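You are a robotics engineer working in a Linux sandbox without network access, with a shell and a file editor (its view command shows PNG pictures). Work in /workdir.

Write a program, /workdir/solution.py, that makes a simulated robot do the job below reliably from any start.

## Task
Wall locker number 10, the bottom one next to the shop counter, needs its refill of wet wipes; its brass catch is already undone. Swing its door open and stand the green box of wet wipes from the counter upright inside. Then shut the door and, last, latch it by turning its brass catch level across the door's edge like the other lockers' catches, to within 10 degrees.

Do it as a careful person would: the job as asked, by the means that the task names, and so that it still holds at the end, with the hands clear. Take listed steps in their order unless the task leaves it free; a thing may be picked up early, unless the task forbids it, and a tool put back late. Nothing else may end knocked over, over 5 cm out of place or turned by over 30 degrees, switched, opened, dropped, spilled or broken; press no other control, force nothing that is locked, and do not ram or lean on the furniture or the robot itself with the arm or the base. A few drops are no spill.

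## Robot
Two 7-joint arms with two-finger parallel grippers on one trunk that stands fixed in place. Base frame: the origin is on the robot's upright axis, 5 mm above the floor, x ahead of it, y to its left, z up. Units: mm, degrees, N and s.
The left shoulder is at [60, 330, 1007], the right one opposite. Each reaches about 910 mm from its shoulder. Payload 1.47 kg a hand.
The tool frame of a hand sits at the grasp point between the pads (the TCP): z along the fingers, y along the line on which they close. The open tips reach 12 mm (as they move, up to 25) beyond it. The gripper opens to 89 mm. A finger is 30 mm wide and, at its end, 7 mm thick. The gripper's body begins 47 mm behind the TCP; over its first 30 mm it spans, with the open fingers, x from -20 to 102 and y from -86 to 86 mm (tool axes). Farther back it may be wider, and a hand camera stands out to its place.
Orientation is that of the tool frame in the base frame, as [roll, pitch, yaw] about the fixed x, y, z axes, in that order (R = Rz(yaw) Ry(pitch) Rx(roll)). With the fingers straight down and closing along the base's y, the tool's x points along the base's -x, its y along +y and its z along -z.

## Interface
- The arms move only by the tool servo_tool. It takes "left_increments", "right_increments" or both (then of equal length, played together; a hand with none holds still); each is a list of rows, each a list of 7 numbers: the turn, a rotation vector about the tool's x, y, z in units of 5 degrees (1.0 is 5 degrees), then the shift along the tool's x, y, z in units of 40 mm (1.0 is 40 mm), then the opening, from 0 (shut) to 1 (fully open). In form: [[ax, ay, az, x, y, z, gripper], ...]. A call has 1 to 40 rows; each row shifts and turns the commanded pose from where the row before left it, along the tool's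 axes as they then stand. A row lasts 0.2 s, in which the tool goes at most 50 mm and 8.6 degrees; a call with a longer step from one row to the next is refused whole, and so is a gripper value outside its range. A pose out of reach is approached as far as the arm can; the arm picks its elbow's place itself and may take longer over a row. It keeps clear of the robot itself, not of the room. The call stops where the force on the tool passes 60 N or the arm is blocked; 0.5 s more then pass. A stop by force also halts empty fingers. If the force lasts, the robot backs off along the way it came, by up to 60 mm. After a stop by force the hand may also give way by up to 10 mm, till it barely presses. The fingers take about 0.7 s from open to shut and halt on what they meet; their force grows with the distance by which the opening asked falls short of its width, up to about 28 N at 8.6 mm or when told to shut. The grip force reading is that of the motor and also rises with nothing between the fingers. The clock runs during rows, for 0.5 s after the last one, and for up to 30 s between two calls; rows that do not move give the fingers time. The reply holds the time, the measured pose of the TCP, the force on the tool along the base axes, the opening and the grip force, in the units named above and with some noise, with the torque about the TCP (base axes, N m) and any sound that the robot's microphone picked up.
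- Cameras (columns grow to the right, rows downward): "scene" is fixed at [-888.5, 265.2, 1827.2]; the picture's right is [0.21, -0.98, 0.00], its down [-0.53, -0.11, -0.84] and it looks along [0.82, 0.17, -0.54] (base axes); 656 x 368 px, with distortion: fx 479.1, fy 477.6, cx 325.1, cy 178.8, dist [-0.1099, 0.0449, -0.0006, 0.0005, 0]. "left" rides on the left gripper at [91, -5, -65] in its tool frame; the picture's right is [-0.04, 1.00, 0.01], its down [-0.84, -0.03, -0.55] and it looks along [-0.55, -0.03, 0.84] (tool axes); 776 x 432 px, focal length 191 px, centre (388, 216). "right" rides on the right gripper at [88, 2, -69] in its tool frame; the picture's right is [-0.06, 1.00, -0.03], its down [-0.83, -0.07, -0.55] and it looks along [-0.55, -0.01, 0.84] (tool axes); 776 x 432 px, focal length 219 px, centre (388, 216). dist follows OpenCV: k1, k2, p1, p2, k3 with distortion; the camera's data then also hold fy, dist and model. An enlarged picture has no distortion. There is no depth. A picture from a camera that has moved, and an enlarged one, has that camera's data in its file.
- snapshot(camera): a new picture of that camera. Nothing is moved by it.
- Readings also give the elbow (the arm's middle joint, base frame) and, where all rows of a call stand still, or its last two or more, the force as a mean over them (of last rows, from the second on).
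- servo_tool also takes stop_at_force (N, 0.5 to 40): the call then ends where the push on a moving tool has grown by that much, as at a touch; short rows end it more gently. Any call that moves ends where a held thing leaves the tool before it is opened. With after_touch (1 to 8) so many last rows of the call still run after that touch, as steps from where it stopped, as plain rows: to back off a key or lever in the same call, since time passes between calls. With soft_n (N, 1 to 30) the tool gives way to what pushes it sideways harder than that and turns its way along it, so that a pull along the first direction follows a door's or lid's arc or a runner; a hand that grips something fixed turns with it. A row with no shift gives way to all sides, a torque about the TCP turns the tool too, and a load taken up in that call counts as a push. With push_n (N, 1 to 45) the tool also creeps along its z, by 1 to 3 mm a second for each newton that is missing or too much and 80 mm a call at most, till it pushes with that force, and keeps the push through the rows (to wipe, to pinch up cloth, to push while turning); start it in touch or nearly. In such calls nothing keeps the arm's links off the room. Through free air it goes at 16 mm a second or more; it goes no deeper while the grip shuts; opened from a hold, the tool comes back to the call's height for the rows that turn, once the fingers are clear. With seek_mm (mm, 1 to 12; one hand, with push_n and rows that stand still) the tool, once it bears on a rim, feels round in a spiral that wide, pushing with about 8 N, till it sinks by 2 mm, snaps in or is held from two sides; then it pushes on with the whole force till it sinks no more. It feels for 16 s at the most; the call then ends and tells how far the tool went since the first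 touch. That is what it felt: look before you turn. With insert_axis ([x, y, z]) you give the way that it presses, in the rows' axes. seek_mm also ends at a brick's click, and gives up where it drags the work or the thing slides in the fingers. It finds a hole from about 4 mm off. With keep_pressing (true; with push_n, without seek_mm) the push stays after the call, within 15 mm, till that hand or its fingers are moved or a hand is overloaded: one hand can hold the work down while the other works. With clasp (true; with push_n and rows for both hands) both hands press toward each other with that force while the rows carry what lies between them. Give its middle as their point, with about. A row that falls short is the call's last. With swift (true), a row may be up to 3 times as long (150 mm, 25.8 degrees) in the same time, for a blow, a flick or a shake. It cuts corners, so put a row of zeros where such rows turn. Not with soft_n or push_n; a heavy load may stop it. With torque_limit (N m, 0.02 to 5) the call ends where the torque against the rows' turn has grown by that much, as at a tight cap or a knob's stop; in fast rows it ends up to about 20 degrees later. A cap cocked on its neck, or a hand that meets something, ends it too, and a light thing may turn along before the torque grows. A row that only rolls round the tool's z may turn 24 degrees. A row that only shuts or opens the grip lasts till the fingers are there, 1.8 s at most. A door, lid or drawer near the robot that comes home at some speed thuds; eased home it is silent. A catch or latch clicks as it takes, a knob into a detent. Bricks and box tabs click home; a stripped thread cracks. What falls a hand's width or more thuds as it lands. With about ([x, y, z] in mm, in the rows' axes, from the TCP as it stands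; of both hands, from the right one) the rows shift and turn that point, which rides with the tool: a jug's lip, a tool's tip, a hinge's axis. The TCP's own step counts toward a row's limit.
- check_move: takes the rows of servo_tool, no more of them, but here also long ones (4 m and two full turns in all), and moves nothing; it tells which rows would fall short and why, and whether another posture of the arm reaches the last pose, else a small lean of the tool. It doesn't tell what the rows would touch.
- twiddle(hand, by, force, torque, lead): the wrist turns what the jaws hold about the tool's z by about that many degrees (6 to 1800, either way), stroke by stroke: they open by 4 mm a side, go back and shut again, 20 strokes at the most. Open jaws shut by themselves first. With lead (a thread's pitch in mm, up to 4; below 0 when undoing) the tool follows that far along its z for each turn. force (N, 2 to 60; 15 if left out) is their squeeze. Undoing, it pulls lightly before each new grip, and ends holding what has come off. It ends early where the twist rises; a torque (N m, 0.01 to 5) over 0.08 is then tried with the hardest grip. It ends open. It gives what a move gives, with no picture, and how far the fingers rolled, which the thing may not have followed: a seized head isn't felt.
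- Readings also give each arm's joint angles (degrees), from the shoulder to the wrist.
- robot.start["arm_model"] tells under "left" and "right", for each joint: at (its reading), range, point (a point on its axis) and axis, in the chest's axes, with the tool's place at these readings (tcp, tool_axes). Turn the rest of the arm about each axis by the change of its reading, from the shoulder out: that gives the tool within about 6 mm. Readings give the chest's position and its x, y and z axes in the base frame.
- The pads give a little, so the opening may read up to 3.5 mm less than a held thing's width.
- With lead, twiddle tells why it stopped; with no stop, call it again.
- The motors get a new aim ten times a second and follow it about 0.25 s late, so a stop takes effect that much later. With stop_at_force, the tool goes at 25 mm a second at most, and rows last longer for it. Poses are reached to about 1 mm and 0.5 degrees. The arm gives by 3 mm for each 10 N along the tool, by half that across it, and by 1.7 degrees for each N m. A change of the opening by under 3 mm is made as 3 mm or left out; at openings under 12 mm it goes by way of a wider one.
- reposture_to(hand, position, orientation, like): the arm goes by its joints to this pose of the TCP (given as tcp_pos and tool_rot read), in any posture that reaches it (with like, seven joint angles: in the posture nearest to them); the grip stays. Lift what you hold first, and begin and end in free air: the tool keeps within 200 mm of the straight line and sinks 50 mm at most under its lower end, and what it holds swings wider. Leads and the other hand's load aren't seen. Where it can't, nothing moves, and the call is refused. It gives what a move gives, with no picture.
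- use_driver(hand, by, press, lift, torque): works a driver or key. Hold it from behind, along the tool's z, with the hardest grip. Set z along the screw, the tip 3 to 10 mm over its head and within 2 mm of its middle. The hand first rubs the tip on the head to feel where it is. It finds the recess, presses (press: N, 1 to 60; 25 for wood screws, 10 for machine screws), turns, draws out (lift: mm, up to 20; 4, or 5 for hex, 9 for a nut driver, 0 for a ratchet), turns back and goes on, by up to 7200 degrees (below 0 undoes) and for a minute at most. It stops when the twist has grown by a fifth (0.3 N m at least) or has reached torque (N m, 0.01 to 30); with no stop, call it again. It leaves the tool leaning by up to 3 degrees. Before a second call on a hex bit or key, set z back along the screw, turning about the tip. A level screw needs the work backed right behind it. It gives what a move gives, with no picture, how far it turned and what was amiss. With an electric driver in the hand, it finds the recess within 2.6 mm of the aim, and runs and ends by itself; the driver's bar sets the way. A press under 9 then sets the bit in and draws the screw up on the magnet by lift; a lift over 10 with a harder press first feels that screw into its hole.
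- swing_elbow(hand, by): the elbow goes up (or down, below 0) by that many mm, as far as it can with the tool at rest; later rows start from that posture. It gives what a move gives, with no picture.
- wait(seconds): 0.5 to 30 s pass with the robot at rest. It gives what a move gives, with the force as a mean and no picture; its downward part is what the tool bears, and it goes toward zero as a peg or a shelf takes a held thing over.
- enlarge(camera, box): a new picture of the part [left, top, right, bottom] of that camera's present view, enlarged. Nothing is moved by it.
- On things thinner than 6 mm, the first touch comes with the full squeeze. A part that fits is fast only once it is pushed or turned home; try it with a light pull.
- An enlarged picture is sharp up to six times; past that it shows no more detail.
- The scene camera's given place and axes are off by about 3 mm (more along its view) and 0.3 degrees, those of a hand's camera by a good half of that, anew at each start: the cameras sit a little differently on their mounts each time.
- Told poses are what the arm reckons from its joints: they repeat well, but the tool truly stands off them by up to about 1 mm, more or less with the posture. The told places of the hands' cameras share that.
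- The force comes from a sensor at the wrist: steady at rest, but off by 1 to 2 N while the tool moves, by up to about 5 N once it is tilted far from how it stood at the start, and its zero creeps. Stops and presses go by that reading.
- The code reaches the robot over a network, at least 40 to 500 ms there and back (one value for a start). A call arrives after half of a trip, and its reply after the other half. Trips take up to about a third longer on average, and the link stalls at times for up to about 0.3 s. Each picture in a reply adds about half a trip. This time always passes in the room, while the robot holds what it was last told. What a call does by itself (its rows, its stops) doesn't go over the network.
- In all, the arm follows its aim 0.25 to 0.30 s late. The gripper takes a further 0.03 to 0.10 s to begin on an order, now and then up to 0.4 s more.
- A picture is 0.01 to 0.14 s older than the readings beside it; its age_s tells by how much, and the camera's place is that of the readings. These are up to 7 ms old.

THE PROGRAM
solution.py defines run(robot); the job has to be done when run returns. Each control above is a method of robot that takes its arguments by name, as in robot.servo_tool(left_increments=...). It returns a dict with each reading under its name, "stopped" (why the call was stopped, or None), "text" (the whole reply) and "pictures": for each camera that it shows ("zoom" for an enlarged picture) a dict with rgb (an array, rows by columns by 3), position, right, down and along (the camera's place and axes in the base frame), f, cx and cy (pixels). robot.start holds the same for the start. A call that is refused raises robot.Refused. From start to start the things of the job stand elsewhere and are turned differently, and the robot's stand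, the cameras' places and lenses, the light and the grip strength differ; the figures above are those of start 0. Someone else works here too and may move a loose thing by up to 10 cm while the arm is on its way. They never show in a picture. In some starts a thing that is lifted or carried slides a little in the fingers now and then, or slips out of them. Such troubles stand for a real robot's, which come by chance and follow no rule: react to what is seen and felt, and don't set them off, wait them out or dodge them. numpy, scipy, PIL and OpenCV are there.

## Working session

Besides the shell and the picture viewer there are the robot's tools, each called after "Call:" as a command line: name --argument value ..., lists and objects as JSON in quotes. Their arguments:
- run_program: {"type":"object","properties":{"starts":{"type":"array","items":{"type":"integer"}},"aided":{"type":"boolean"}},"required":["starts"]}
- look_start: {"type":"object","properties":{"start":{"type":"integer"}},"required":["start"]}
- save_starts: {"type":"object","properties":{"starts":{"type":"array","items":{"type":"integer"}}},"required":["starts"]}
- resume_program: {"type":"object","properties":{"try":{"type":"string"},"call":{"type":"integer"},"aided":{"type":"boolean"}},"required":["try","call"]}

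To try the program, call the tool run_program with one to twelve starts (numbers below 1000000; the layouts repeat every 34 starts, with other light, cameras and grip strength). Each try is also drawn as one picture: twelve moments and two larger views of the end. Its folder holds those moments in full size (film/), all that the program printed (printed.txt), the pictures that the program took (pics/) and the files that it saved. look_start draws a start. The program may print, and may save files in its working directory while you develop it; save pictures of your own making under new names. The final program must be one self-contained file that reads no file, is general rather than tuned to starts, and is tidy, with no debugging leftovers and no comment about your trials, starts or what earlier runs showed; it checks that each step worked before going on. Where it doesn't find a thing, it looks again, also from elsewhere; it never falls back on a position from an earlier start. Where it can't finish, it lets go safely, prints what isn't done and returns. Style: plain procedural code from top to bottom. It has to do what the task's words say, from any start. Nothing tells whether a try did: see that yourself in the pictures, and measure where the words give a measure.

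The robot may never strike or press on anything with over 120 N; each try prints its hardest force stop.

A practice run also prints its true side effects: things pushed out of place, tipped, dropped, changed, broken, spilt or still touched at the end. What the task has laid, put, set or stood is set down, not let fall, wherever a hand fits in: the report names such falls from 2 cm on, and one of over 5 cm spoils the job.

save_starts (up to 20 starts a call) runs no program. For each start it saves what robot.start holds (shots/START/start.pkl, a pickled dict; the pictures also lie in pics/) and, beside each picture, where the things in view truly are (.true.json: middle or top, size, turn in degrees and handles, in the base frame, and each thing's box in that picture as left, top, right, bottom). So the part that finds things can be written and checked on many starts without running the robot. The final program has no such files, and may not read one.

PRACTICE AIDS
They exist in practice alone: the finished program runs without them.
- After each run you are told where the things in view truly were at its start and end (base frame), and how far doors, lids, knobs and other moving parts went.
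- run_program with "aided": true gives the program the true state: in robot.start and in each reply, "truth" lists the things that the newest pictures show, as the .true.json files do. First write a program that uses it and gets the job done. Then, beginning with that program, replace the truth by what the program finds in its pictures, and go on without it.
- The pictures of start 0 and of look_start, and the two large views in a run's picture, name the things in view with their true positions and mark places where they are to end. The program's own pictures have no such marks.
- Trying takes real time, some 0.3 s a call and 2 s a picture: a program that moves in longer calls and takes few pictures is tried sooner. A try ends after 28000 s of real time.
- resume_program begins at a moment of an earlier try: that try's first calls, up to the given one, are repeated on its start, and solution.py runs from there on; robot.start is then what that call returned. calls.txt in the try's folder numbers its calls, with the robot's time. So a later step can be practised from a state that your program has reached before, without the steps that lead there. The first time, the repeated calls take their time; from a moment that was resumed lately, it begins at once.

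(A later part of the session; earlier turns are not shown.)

```bash
cd /workdir && cat src/d_edges.py src/e_shapes.py src/f_look.py
```

```text
# ---------------------------------------------------------------- fitting outlines to pictures

SIDES = dict(zip(("+x", "+y", "+z", "-x", "-y", "-z"), np.r_[np.eye(3), -np.eye(3)]))
FREEDOMS = ("x", "y", "z", "roll", "pitch", "yaw", "length", "thickness")
HEADING_SCALE = 40  # pixels of distance that count as much as a radian between two edges


def paleness(red, green, blue):
    return np.minimum(red, green)


def darkness(red, green, blue):
    return 255 - (red + green + blue) / 2


def greenness(red, green, blue):
    shade = 30 + 500 * (green - np.maximum(0.7 * red + 0.3 * blue, blue)) / (green + 60)
    return cv2.morphologyEx(shade, cv2.MORPH_CLOSE, np.ones((5, 5)))  # closes up small print


def brassiness(red, green, blue):
    return 300 * (np.minimum(red, green) - blue) / (green + 60)


def edge_view(picture, shade, either_way=False):
    """A picture's camera and the straight edges that it shows in one shade.

    An edge's heading tells which of its sides is the brighter one, unless it counts either way.
    """
    lens = np.array([[picture["f"], 0, picture["cx"] - 0.5],
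                     [0, picture.get("fy", picture["f"]), picture["cy"] - 0.5], [0, 0, 1]])
    axes = np.array([picture[name] for name in ("right", "down", "along")])
    image = np.clip(shade(*np.moveaxis(picture["rgb"].astype(float), 2, 0)), 0, 255)
    if picture.get("dist") is not None:
        image = cv2.undistort(image, lens, np.array(picture["dist"], float))
    found = cv2.createLineSegmentDetector().detect(image.astype(np.uint8))[0]
    lines = np.reshape([] if found is None else found, (-1, 2, 2)).astype(float)
    lines = lines[np.linalg.norm(lines[:, 1] - lines[:, 0], axis=1) > 6]
    dots = [np.full((1, 4), 1e4)]
    for first, last in np.r_[lines, lines[:, ::-1]] if either_way else lines:
        heading = HEADING_SCALE * unit(last - first)
        dots.append(np.linspace([*first, *heading], [*last, *heading],
                                int(np.linalg.norm(last - first)) + 1))
    return SimpleNamespace(camera=lens @ np.c_[axes, -axes @ picture["position"]], lines=lines,
                           eye=np.r_[picture["position"], 1], focal=picture["f"], image=image,
                           edges=cKDTree(np.concatenate(dots)))


def rims(low, high, faces, spacing, alike=""):
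    """Short pieces of the rims of a block's faces: place, extent, own face and neighbouring face.

    A piece shows when its own face does, unless its neighbour looks alike and shows too.
    """
    middle, half, pieces = np.add(low, high) / 2, np.subtract(high, low) / 2, []
    for face, beside in itertools.product(faces.split(), SIDES):
        along = np.cross(SIDES[face], SIDES[beside]) * half
        count = int(np.ceil(2 * np.linalg.norm(along) / spacing))
        corner = middle + (SIDES[face] + SIDES[beside]) * half - along
        pieces += [(corner + along * (2 * k + 1) / count, 2 * along / count, SIDES[face],
                    SIDES[beside] * (beside in alike)) for k in range(count)]
    return np.array(pieces)


def outline_of(shade, *parts, grazing=0.0, either_way=False):
    """Rims that stand out in a shade. A face seen flatter than grazing (a sine) doesn't show."""
    places, extents, faces, neighbours = np.concatenate(parts).transpose(1, 0, 2)
    return SimpleNamespace(shade=shade, places=places, extents=extents, faces=faces,
                           neighbours=neighbours, grazing=grazing, either_way=either_way)


def project(view, poses, points):
    """Where the points appear at each pose, and how far ahead of the camera they are."""
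    seen = np.c_[points, np.ones(len(points))] @ np.swapaxes(view.camera @ poses, -1, -2)
    return seen[..., :2] / np.maximum(seen[..., 2:], 1), seen[..., 2]


def match(view, outline, poses, tolerance):
    """Pair the outline's pieces with edges up to that many mm away.

    Gives, for each pose and piece, its weight, how well it is matched, and the edge's dot.
    """
    spots, depth = project(view, poses, outline.places)
    strokes = project(view, poses, outline.places + outline.extents / 2)[0] - spots
    sight = unit(((np.linalg.inv(poses) @ view.eye)[:, None, :3] - outline.places)
                 * np.linalg.norm(poses[:, :3, :3], axis=1, keepdims=True))
    shown = (((sight * outline.faces).sum(-1) > outline.grazing)
             & ((sight * outline.neighbours).sum(-1) <= 1.5 * outline.grazing) & (depth > 20)
             & ((spots > 2) & (spots < np.array(view.image.shape[::-1]) - 3)).all(-1))
    radius = np.clip(tolerance * view.focal / np.maximum(depth, 20), 2, 40)
    nearest = np.zeros(shown.shape, int)
    nearest[shown] = view.edges.query(np.c_[spots[shown], HEADING_SCALE * unit(strokes[shown])],
                                      distance_upper_bound=radius[shown].max(initial=0) + 12)[1]
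    dots = view.edges.data[nearest % view.edges.n]
    miss = (((dots[..., :2] - spots) ** 2).sum(-1) / radius ** 2
            + ((dots[..., 2:] / HEADING_SCALE - unit(strokes)) ** 2).sum(-1) / 0.25 ** 2)
    return shown * np.sqrt(np.linalg.norm(strokes, axis=-1)), np.maximum(1 - miss, 0) ** 2, dots


def varied(frame, shape, changes):
    """Poses of a thing that sits in the frame with that shape, after each row of changes."""
    motions = np.tile(np.eye(4), (len(changes), 1, 1))
    motions[:, :3, :3] = Rotation.from_rotvec(np.radians(changes[:, 3:6])).as_matrix()
    motions[:, :3, :3] *= 1 + changes[:, None, [6, 7, 6]] / 100
    motions[:, :3, 3] = changes[:, :3]
    return frame @ motions @ shape


def trials(**ranges):
    """Every combination of the given changes."""
    return np.array(list(itertools.product(*[ranges.get(name, [0.0]) for name in FREEDOMS])))


def agreement(views, outline, poses, tolerance):
    """For each pose, a score and the share of the outline in view that is matched."""
    pairs = [match(view, outline, poses, tolerance) for view in views]
    shown = sum(weight.sum(1) for weight, _, _ in pairs)
    found = sum((weight * good).sum(1) for weight, good, _ in pairs)
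    return found - 0.2 * shown, found / (shown + 10)


def fit(pictures, outline, frame, guesses, tolerances, shape=np.eye(4), **spreads):
    """Find the pose at which an outline agrees best with the pictures.

    The best few guesses are refined by least squares while the tolerance shrinks.
    The spreads tell how far each freedom is expected to change, in mm, degrees or percent.
    """
    views = [edge_view(picture, outline.shade, outline.either_way) for picture in pictures]
    spread = np.array([spreads.get(name, 1e-6) for name in FREEDOMS])
    scores = [agreement(views, outline, varied(frame, shape, part), tolerances[0])[0]
              for part in np.array_split(guesses, len(guesses) // 500 + 1)]
    changes = guesses[np.argsort(-np.concatenate(scores))[:30]]
    for tolerance in np.pad(np.geomspace(*tolerances, 10), (0, 4), "edge"):
        poses = varied(frame, shape, changes)
        probes = np.array([varied(frame, shape, changes + step / 100) for step in np.diag(spread)])
        stiffness, pull = np.eye(8), -changes / spread
        for view in views:
            weight, good, dots = match(view, outline, poses, tolerance)
            across = unit(dots[..., [3, 2]] * (1, -1)) * np.sqrt(weight * good / 4)[..., None]
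            spots = project(view, poses, outline.places)[0]
            rates = 100 * ((project(view, probes, outline.places)[0] - spots) * across).sum(-1)
            stiffness = stiffness + np.einsum("ikn,jkn->kij", rates, rates)
            pull = pull + np.einsum("ikn,kn->ki", rates, ((dots[..., :2] - spots) * across).sum(-1))
        changes = changes + spread * np.linalg.solve(stiffness, pull[..., None])[..., 0]
    poses = varied(frame, shape, changes)
    scores, shares = agreement(views, outline, poses, tolerances[1])
    best = np.argmax(scores - ((changes / spread) ** 2).sum(1) / 2)
    return SimpleNamespace(pose=poses[best], share=shares[best], score=scores[best],
                           **dict(zip(FREEDOMS, changes[best])))


# ---------------------------------------------------------------- what things look like

def door_rims(column, row, spacing):
    return rims(*np.add(DOOR_LEAF, (0, -COLUMN_PITCH * column, ROW_PITCH * row)), "-x", spacing)


EVERY_SIDE = " ".join(SIDES)
FINGERS = outline_of(darkness, *[rims((-14.6, y, -26.3), (14.4, y + 8.3, 10.8), "+x +y -y", 4,
                                      EVERY_SIDE) for y in (44.4, -52.7)])
DOORS_FROM_AFAR = outline_of(paleness, *[door_rims(*place, 45) for place in np.ndindex(3, 3)])
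ALL_DOORS = outline_of(paleness, *[door_rims(*place, 20) for place in np.ndindex(3, 3)])
OTHER_DOORS = outline_of(paleness, *[door_rims(*place, 20) for place in np.ndindex(3, 3)][1:])
SHUT_DOOR = outline_of(paleness, door_rims(0, 0, 12))
SWUNG_DOOR = outline_of(paleness, rims(*DOOR_LEAF, "-x +x", 12), either_way=True)
BRASS_CATCH = outline_of(
    brassiness,
    rims((-4.5, -10, -6.5), (-0.5, 37, 6.5), "-x +y -y +z -z", 3, EVERY_SIDE),    # bar
    rims((-24.5, -10, -2.3), (-8, 10, 2.3), "-x +y -y +z -z", 3, EVERY_SIDE))     # fin
WIPES_BOX = outline_of(  # in shares of the box's size
    greenness,
    rims((-0.49, -0.49, 0.33), (0.49, 0.49, 0.5), "+z +y -y", 0.09, "+x -x +y -y +z"),
    rims((-0.49, -0.49, -0.493), (0.49, 0.49, -0.36), "-z +y -y", 0.09, "+x -x +y -y -z"),
    rims((-0.49, -0.49, -0.493), (0.49, 0.49, 0.5), "+x -x", 0.09, "+z -z"),
    rims((-0.49, 0.364, -0.4), (0.49, -0.364, -0.208), "+x -x", 0.09),  # bar code, inside out
    grazing=0.16)
TUMBLES = [turn("x", roll) @ turn("y", pitch)  # one for each face that the box can lie on
           for roll, pitch in ((0, 0), (0, 90), (0, 180), (0, 270), (90, 0), (270, 0))]


# ---------------------------------------------------------------- looking

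def check_mount(job, camera, picture):
    """Learn from the open fingers how far a hand's camera sits from its told place."""
    if camera in HANDS and opening_of(job, camera) > FULL_OPENING - 1:
        steps = (-3, 0, 3)
        fingers = fit([picture], FINGERS, tool_of(job, camera), trials(x=steps, y=steps, z=steps),
                      (3, 2.5), x=1.5, y=1.5, z=1.5)
        if fingers.share > job.mounts[camera].share:
            job.mounts[camera] = fingers


def corrected(job, camera, picture):
    """The picture with its camera's true place, and without the hand's palm."""
    if camera not in HANDS:
        return picture
    tool, mount = tool_of(job, camera), job.mounts[camera]
    position = picture["position"] - tool[:3, :3] @ (mount.x, mount.y, mount.z)
    palm = moved(tool, (30, 0, -47)) - position
    rows = picture["cy"] + picture["f"] * (palm @ picture["down"]) / max(palm @ picture["along"], 1)
    return dict(picture, position=position, rgb=picture["rgb"][:max(int(rows), 100)])


def look(job, camera):
    picture = note(job, job.robot.snapshot(camera=camera))["pictures"][camera]
    check_mount(job, camera, picture)
    return corrected(job, camera, picture)


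def look_closely(job, camera, picture, point, radius):
    """Enlarge the part of a camera's picture that lies round a point, if that is in view."""
    right, down, along = (picture[axis] @ (point - picture["position"])
                          for axis in ("right", "down", "along"))
    scale, size = picture["f"] / max(along, 1), picture["rgb"].shape[1::-1]
    spot = np.array([picture["cx"] + scale * right, picture["cy"] + scale * down])
    box = np.clip([spot - scale * radius, spot + scale * radius], 0, size).astype(int)
    if along < 30 or (box[1] - box[0]).min() < scale * radius:
        return picture
    reply = note(job, job.robot.enlarge(camera=camera, box=box.ravel().tolist()))
    return corrected(job, camera, reply["pictures"]["zoom"])


def room_heading(pictures):
    """The heading, between 0 and 90 degrees, along or across which most level edges run."""
    headings, votes = np.arange(0, 180, 0.25), 0
    ways = np.array([np.cos(np.radians(headings)), np.sin(np.radians(headings))])
    for view in (edge_view(picture, paleness) for picture in pictures):
        first, last = np.insert(view.lines, 2, 1, axis=2).transpose(1, 0, 2)
        planes = unit(np.cross(first, last) @ view.camera[:, :3])
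        votes += (np.maximum(np.linalg.norm(last - first, axis=1) - 15, 0)
                  @ np.exp(-(planes[:, :2] @ ways / 0.01) ** 2))
    return headings[np.argmax(votes.reshape(2, -1).sum(0))]


def find_lockers(job):
    """Search the four walls for the bank of doors, anywhere within the arms' reach."""
    pictures, span = [], range(-294, 295, 21)
    for camera, picture in job.robot.start["pictures"].items():
        check_mount(job, camera, picture)
        pictures.append(corrected(job, camera, picture))
    for _ in range(4):
        walls = room_heading(pictures) + np.arange(0, 360, 90)
        bank = max((fit(pictures, DOORS_FROM_AFAR, turn("z", wall) @ shift(620, 420, 1040),
                        trials(x=span, y=span, z=(-10, 10)), (25, 5), x=300, y=300, z=15, yaw=0.3)
                    for wall in walls), key=lambda found: found.score)
        if bank.score > 55:
            job.site = bank.pose
            return
        for hand in HANDS:
            roll = -45 * np.sign(joints_of(job, hand)[6])
            glide(job, hand, [tool_of(job, hand) @ turn("z", roll)], stop_at_force=4)
        pictures += [look(job, camera) for camera in ("scene", *HANDS)]
    raise Stuck("could not find the lockers")


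def sight_locker(job, hand):
    """Measure where the lockers are and how door 10 and its catch stand. Returns what showed."""
    picture, seen = look(job, hand), set()
    steps, spread = np.arange(-1, 1.1, 0.5) * (job.doubt + 7), job.doubt + 3
    bank = fit([picture], OTHER_DOORS if job.door > DOOR_SHUT else ALL_DOORS,
               job.site @ shift(*CATCH), trials(x=steps, y=steps, z=steps), (6, 2),
               np.linalg.inv(shift(*CATCH)), x=spread, y=spread, z=spread, yaw=spread / 25)
    if bank.score > 120:
        job.site, job.doubt = bank.pose, 0
        seen.add("lockers")
    for outline, widest in ((SHUT_DOOR, 9), (SWUNG_DOOR, 92)):
        door = fit([picture], outline, job.site, trials(yaw=range(-widest, 2)), (6, 3),
                   yaw=90, x=1, y=1, z=1)
        if door.share > 0.5:
            job.door = max(-door.yaw, 0)
            seen.add("door")
            break
    if job.door < 20:
        pivot = job.site @ shift(*CATCH)
        catch = fit([look_closely(job, hand, picture, pivot[:3, 3], 75)], BRASS_CATCH, pivot,
                    trials(roll=range(-10, 101, 5)), (3, 1.5), roll=90, x=1, y=1, z=1)
        if catch.share > 0.3:
            job.catch = catch.roll
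            seen.add("catch")
    return seen


def viewpoint(job, target, pitches):
    """Bring a free hand to where it looks at a point of the locker frame, each time anew."""
    options = [([job.site @ shift(*target) @ turn("z", heading) @ turn("y", pitch) @ LEVEL_TOOL
                 @ turn("z", roll) @ shift(z=-distance)],
                0.2 * abs(heading) + job.random.uniform(0, 10))
               for heading, pitch, roll, distance in itertools.product(
                   (-20, 0, 20, 40), pitches, range(0, 360, 60), (190, 250))]
    stages = [(obstacles(job) + [(job.site, *OVER_COUNTER)], hand_balls(FULL_OPENING))]
    strokes = [s for hand in free_hands(job) for s in plan_strokes(job, hand, options, stages)]
    return line_up(job, strokes, "a place to look from", FULL_OPENING).hand


def survey_locker(job):
    """Look at locker 10 from a little way off, and from elsewhere till all of it has shown."""
    missing = {"lockers", "door", "catch"}
    for _ in range(4):
        hand = viewpoint(job, (0, -230, 130), (-10, 10, 30))
        missing -= sight_locker(job, hand)
        if not missing:
            return
        park(job, other(hand))
    if job.doubt:
        raise Stuck("could not see the lockers from nearby")


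def sight_loose_box(job, picture, near, way, swivel, stretch):
    """Find the box on the counter or in the locker. False if it doesn't show.

    It may differ from the pose near by that way (mm), swivel (degrees) and stretch (percent).
    It stands upright, unless it has fallen: then it may lean, or lie on any face.
    """
    size = np.diag([*job.box_size, 1])
    if job.fallen:
        frame, spreads = shift(*near[:3, 3]), dict(z=15, roll=15, pitch=15)
        shapes = [np.linalg.inv(frame) @ near @ tumble @ size for tumble in TUMBLES]
    else:
        local = np.linalg.inv(job.site) @ near
        frame = (job.site @ shift(*local[:2, 3], COUNTER_TOP if local[1, 3] > 0 else LOCKER_FLOOR)
                 @ turn("z", np.degrees(np.arctan2(-local[0, 1], local[1, 1]))))
        shapes, spreads = [size @ shift(z=0.5)], dict(z=1.5, length=stretch, thickness=2 * stretch)
    steps, angles = range(-way, way + 1, 14), range(-swivel, swivel + 1, 8)
    fits = [fit([picture], WIPES_BOX, frame, trials(x=steps, y=steps, yaw=angles), (12, 2), shape,
                x=way, y=way, yaw=2 * swivel, **spreads) for shape in shapes]
    fits[0].score *= 1.25  # where two faces look alike, it has most likely not turned over
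    box = max(fits, key=lambda found: found.score)
    if box.share < 0.4:
        return False
    job.box_size = np.linalg.norm(box.pose[:3, :3], axis=0)
    job.box = box.pose / (*job.box_size, 1)
    return True


def sight_box(job, hand):
    """Look with a hand's camera where the box stands or how it sits in the fingers."""
    if not job.holder:
        return sight_loose_box(job, look(job, hand), job.box, 105, 12, 0.8)
    pictures = [look(job, camera) for camera in HANDS if camera in (hand, job.holder)]
    tool, steps = tool_of(job, job.holder), range(-20, 21, 10)
    box = fit(pictures, WIPES_BOX, tool, trials(x=steps, z=steps, pitch=range(-72, 73, 6)), (10, 2),
              job.box @ np.diag([*job.box_size, 1]),
              x=4, y=1, z=4, roll=1, pitch=15, yaw=1, thickness=0.7)
    if box.share < 0.4:
        return False
    job.box = np.linalg.inv(tool) @ box.pose
    job.box[:3, :3] = Rotation.from_matrix(unit(job.box[:3, :3].T).T).as_matrix()
    return True


def spot_box(job, camera):
    """Look closely at the largest green patch on the counter. False if it isn't the box."""
    picture = look(job, camera)
    view = edge_view(picture, greenness)
    _, _, stats, middles = cv2.connectedComponentsWithStats((view.image > 90).astype(np.uint8))
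    level = job.site @ shift(z=COUNTER_TOP + 0.7 * job.box_size[2])
    patches = []
    for middle, pixels in zip(middles[1:], stats[1:, cv2.CC_STAT_AREA]):
        *place, nearness = np.linalg.solve((view.camera @ level)[:, [0, 1, 3]], (*middle, 1))
        x, y = place / nearness
        if nearness > 0 and -800 < x < 300 and 100 < y < 700:
            patches.append((pixels / (nearness * view.focal) ** 2, x, y))
    if not patches:
        return False
    near = job.site @ shift(*max(patches)[1:], COUNTER_TOP + job.box_size[2] / 2)
    return sight_loose_box(job, look_closely(job, camera, picture, near[:3, 3], 190),
                           near, 56, 88, 3)


def find_box(job):
    if spot_box(job, "scene"):
        return
    for hand in HANDS:
        park(job, hand)
    for x in (-150, -300, -50):
        if (spot_box(job, "scene")
                or spot_box(job, viewpoint(job, (x, 200, COUNTER_TOP + 120), (20, 40, 60)))):
            return
    raise Stuck("could not find the box standing on the counter")
```

```bash
cd /workdir && cat src/h_door.py src/i_main.py; cat src/*.py > solution.py; wc solution.py; python -c "import solution"
```

```text
# ---------------------------------------------------------------- door and catch

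KNOB_OPENING, CATCH_OPENING = 50.0, 30.0


def door_path(job, goal, roll, first_tilt, last_tilt):
    """Come to the knob, swing the door to the goal and draw back. The knob pivots in the pads."""
    swing = [door_pose(job, angle) @ shift(*KNOB) @ LEVEL_TOOL @ turn("z", roll) @ turn("y", tilt)
             @ shift(z=-16) for angle, tilt in np.linspace((job.door, first_tilt),
                                                           (goal, last_tilt), 9)]
    return [swing[0] @ shift(z=-60), swing[0] @ shift(z=-25), *swing,
            swing[-1] @ shift(z=-25), swing[-1] @ shift(z=-50)]


def door_stages(job, goal):
    angles = np.pad(np.linspace(job.door, goal, 9), 2, "edge")
    return [(obstacles(job, door=angle, box=not job.holder), hand_balls(KNOB_OPENING))
            for angle in angles]


def plan_swing(job, goal):
    styles = list(itertools.product(range(0, 360, 30), *[(-25, 0, 25, 50, 70)] * 2))
    options = [(door_path(job, goal, roll, first, last),
                0.4 * abs(last - first) + 0.1 * (abs(first) + abs(last)))
               for roll, first, last in styles]
    strokes = [s for hand in free_hands(job)
               for s in plan_strokes(job, hand, options, door_stages(job, goal))]
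    for stroke in strokes:
        stroke.style = styles[stroke.option]
    return strokes


def swing_door(job, goal, strokes):
    stroke = line_up(job, strokes, "the door's knob", KNOB_OPENING)
    hand = stroke.hand
    sight_locker(job, hand)
    path = door_path(job, goal, *stroke.style)
    if (np.linalg.norm((path[2] - stroke.poses[2])[:3, 3]) > 25
            or not can_follow(job, hand, path, door_stages(job, goal))):
        return
    if not glide(job, hand, path[:3], stop_at_force=8) and 15 < set_grip(job, hand, 0) < 28:
        stopped = glide(job, hand, path[3:10], speed=50) or glide(job, hand, path[10:11], speed=20)
        if goal == 0 and not stopped:
            glide(job, hand, [shift(*6 * job.site[:3, 0]) @ path[10]], speed=5, stop_at_force=8)
        job.door = goal
    set_grip(job, hand, KNOB_OPENING)
    glide(job, hand, [tool_of(job, hand) @ shift(z=-50)], speed=60)
    sight_locker(job, hand)


def catch_path(job, flip, tilt):
    """Come to the catch, turn it level and draw back.

    The jaws take its fin. A stiff catch they take by the bar, which gives more leverage.
    """
    grasp = LEVEL_TOOL @ turn("z", flip) @ turn("y", tilt)
    if job.stiff_catch:
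        tips = moved(grasp, [(x, 0, tip_reach(0)) for x in (-15, 15)])
        foremost = tips[np.argmax(tips[:, 0])] - (0, 0, 32) if tilt else tips.mean(0) - (0, 0, 22)
        grasp = shift(-1) @ shift(*-foremost) @ grasp
    else:
        grasp = shift(-16) @ grasp @ shift(z=-19)
    twist = [job.site @ shift(*CATCH) @ turn("x", angle - 90) @ grasp
             for angle in np.linspace(job.catch, -1, 7)]
    return [twist[0] @ shift(z=-55), *twist, twist[-1] @ shift(z=-55)]


def reach_catch(job, hand, path):
    """Bring the open jaws round the catch. Returns the rest of the path, or None if that fails."""
    if not job.stiff_catch:
        return None if glide(job, hand, path[:2], stop_at_force=8) else path[2:-1]
    inward = job.site[:3, 0]
    if (glide(job, hand, [path[0], shift(*-5 * inward) @ path[1]], stop_at_force=8)
            or not glide(job, hand, [shift(*6 * inward) @ path[1]], speed=4, stop_at_force=3)):
        return None
    depth = (tool_of(job, hand) - path[1])[:3, 3] @ inward - 1
    glide(job, hand, [shift(*depth * inward) @ path[1]], speed=10)
    return [shift(*depth * inward) @ pose for pose in path[2:-1]]


def turn_catch(job):
    styles = list(itertools.product((0, 180), (-20, -10, 0, 10, 20, 40)))
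    options = [(catch_path(job, flip, tilt), abs(tilt) * (2 if job.stiff_catch else 0.5))
               for flip, tilt in styles]
    stages = [(obstacles(job, catch=False), hand_balls(CATCH_OPENING))] * 9
    strokes = [s for hand in HANDS for s in plan_strokes(job, hand, options, stages, tries=80)]
    stroke = line_up(job, strokes, "the catch", CATCH_OPENING)
    hand = stroke.hand
    sight_locker(job, hand)
    path = catch_path(job, *styles[stroke.option])
    if job.door > DOOR_SHUT or not can_follow(job, hand, path, stages):
        return
    twist = reach_catch(job, hand, path)
    if twist:
        thickness = set_grip(job, hand, 0)
        for pose in twist if 3 < thickness < 18 else ():
            if glide(job, hand, [pose], speed=50) or opening_of(job, hand) > thickness + 3.5:
                job.stiff_catch = True
                break
    set_grip(job, hand, CATCH_OPENING)
    glide(job, hand, [tool_of(job, hand) @ shift(z=-55)], speed=60)
    sight_locker(job, hand)


# ---------------------------------------------------------------- the job

def open_door(job):
    strokes = plan_swing(job, DOOR_OPEN)
    if strokes:
        swing_door(job, DOOR_OPEN, strokes)
    else:
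        hand_over(job)


def shut_door(job):
    swing_door(job, 0, plan_swing(job, 0))


def next_step(job):
    """The step that the state of the job calls for, or None.

    The box is picked up first, as the open door would hang in the way to the counter.
    """
    if not job.stowed:
        if not job.holder:
            return pick_up_box
        return open_door if job.door < DOOR_OPEN - 6 else stow_box
    if job.door > DOOR_SHUT:
        return shut_door
    return turn_catch if abs(job.catch) > CATCH_LEVEL else None


def do_job(job):
    find_lockers(job)
    job.parking = {hand: plan_parking(job, hand) for hand in HANDS}
    survey_locker(job)
    taken = []
    while step := next_step(job):
        job.repeats = taken.count(step)
        if job.repeats == MOST_ATTEMPTS:
            raise Stuck(f"gave up on the step {step.__name__}")
        taken.append(step)
        try:
            step(job)
            if not next_step(job):
                survey_locker(job)
        except Trouble as trouble:
            print(f"Trying again: {trouble}")


def put_box_back(job):
    """Stand a box that could not be stowed on the counter again."""
    for _ in range(4):
        with contextlib.suppress(Trouble):
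            if job.holder:
                options = counter_options(job, np.linalg.inv(job.box))
                strokes = plan_placing(job, job.holder, options)
                if strokes:
                    set_box_down(job, strokes)
                else:
                    hand_over(job)


def run(robot):
    job = SimpleNamespace(
        robot=robot, readings=dict(robot.start), random=np.random.default_rng(0), repeats=0,
        arms={hand: build_arm(robot.start, hand) for hand in HANDS}, parking={},
        grip={hand: FULL_OPENING for hand in HANDS},
        mounts={hand: SimpleNamespace(x=0, y=0, z=0, share=0.5) for hand in HANDS},
        site=None, doubt=15, door=0.0, catch=90.0, stiff_catch=False,
        box=None, box_size=np.array(USUAL_BOX), holder=None, fallen=False, stowed=False,
        hold_force=LIGHT_GRIP, bearable=np.inf, sound_width=None)
    try:
        do_job(job)
    except (Stuck, Trouble, robot.Refused) as trouble:
        print(f"Stopping: {trouble}")
        put_box_back(job)
    undone = [text for text, is_so in (
        ("the wipes are not in the locker", not job.stowed),
        ("the wipes are still in the hand", job.holder),
        ("the door is not shut", job.door > DOOR_SHUT),
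        ("the catch is not latched", abs(job.catch) > CATCH_LEVEL)) if is_so]
    print("Not done: " + ", ".join(undone) if undone else "Done: locker 10 is filled and latched")
 1496  8396 68687 solution.py
```

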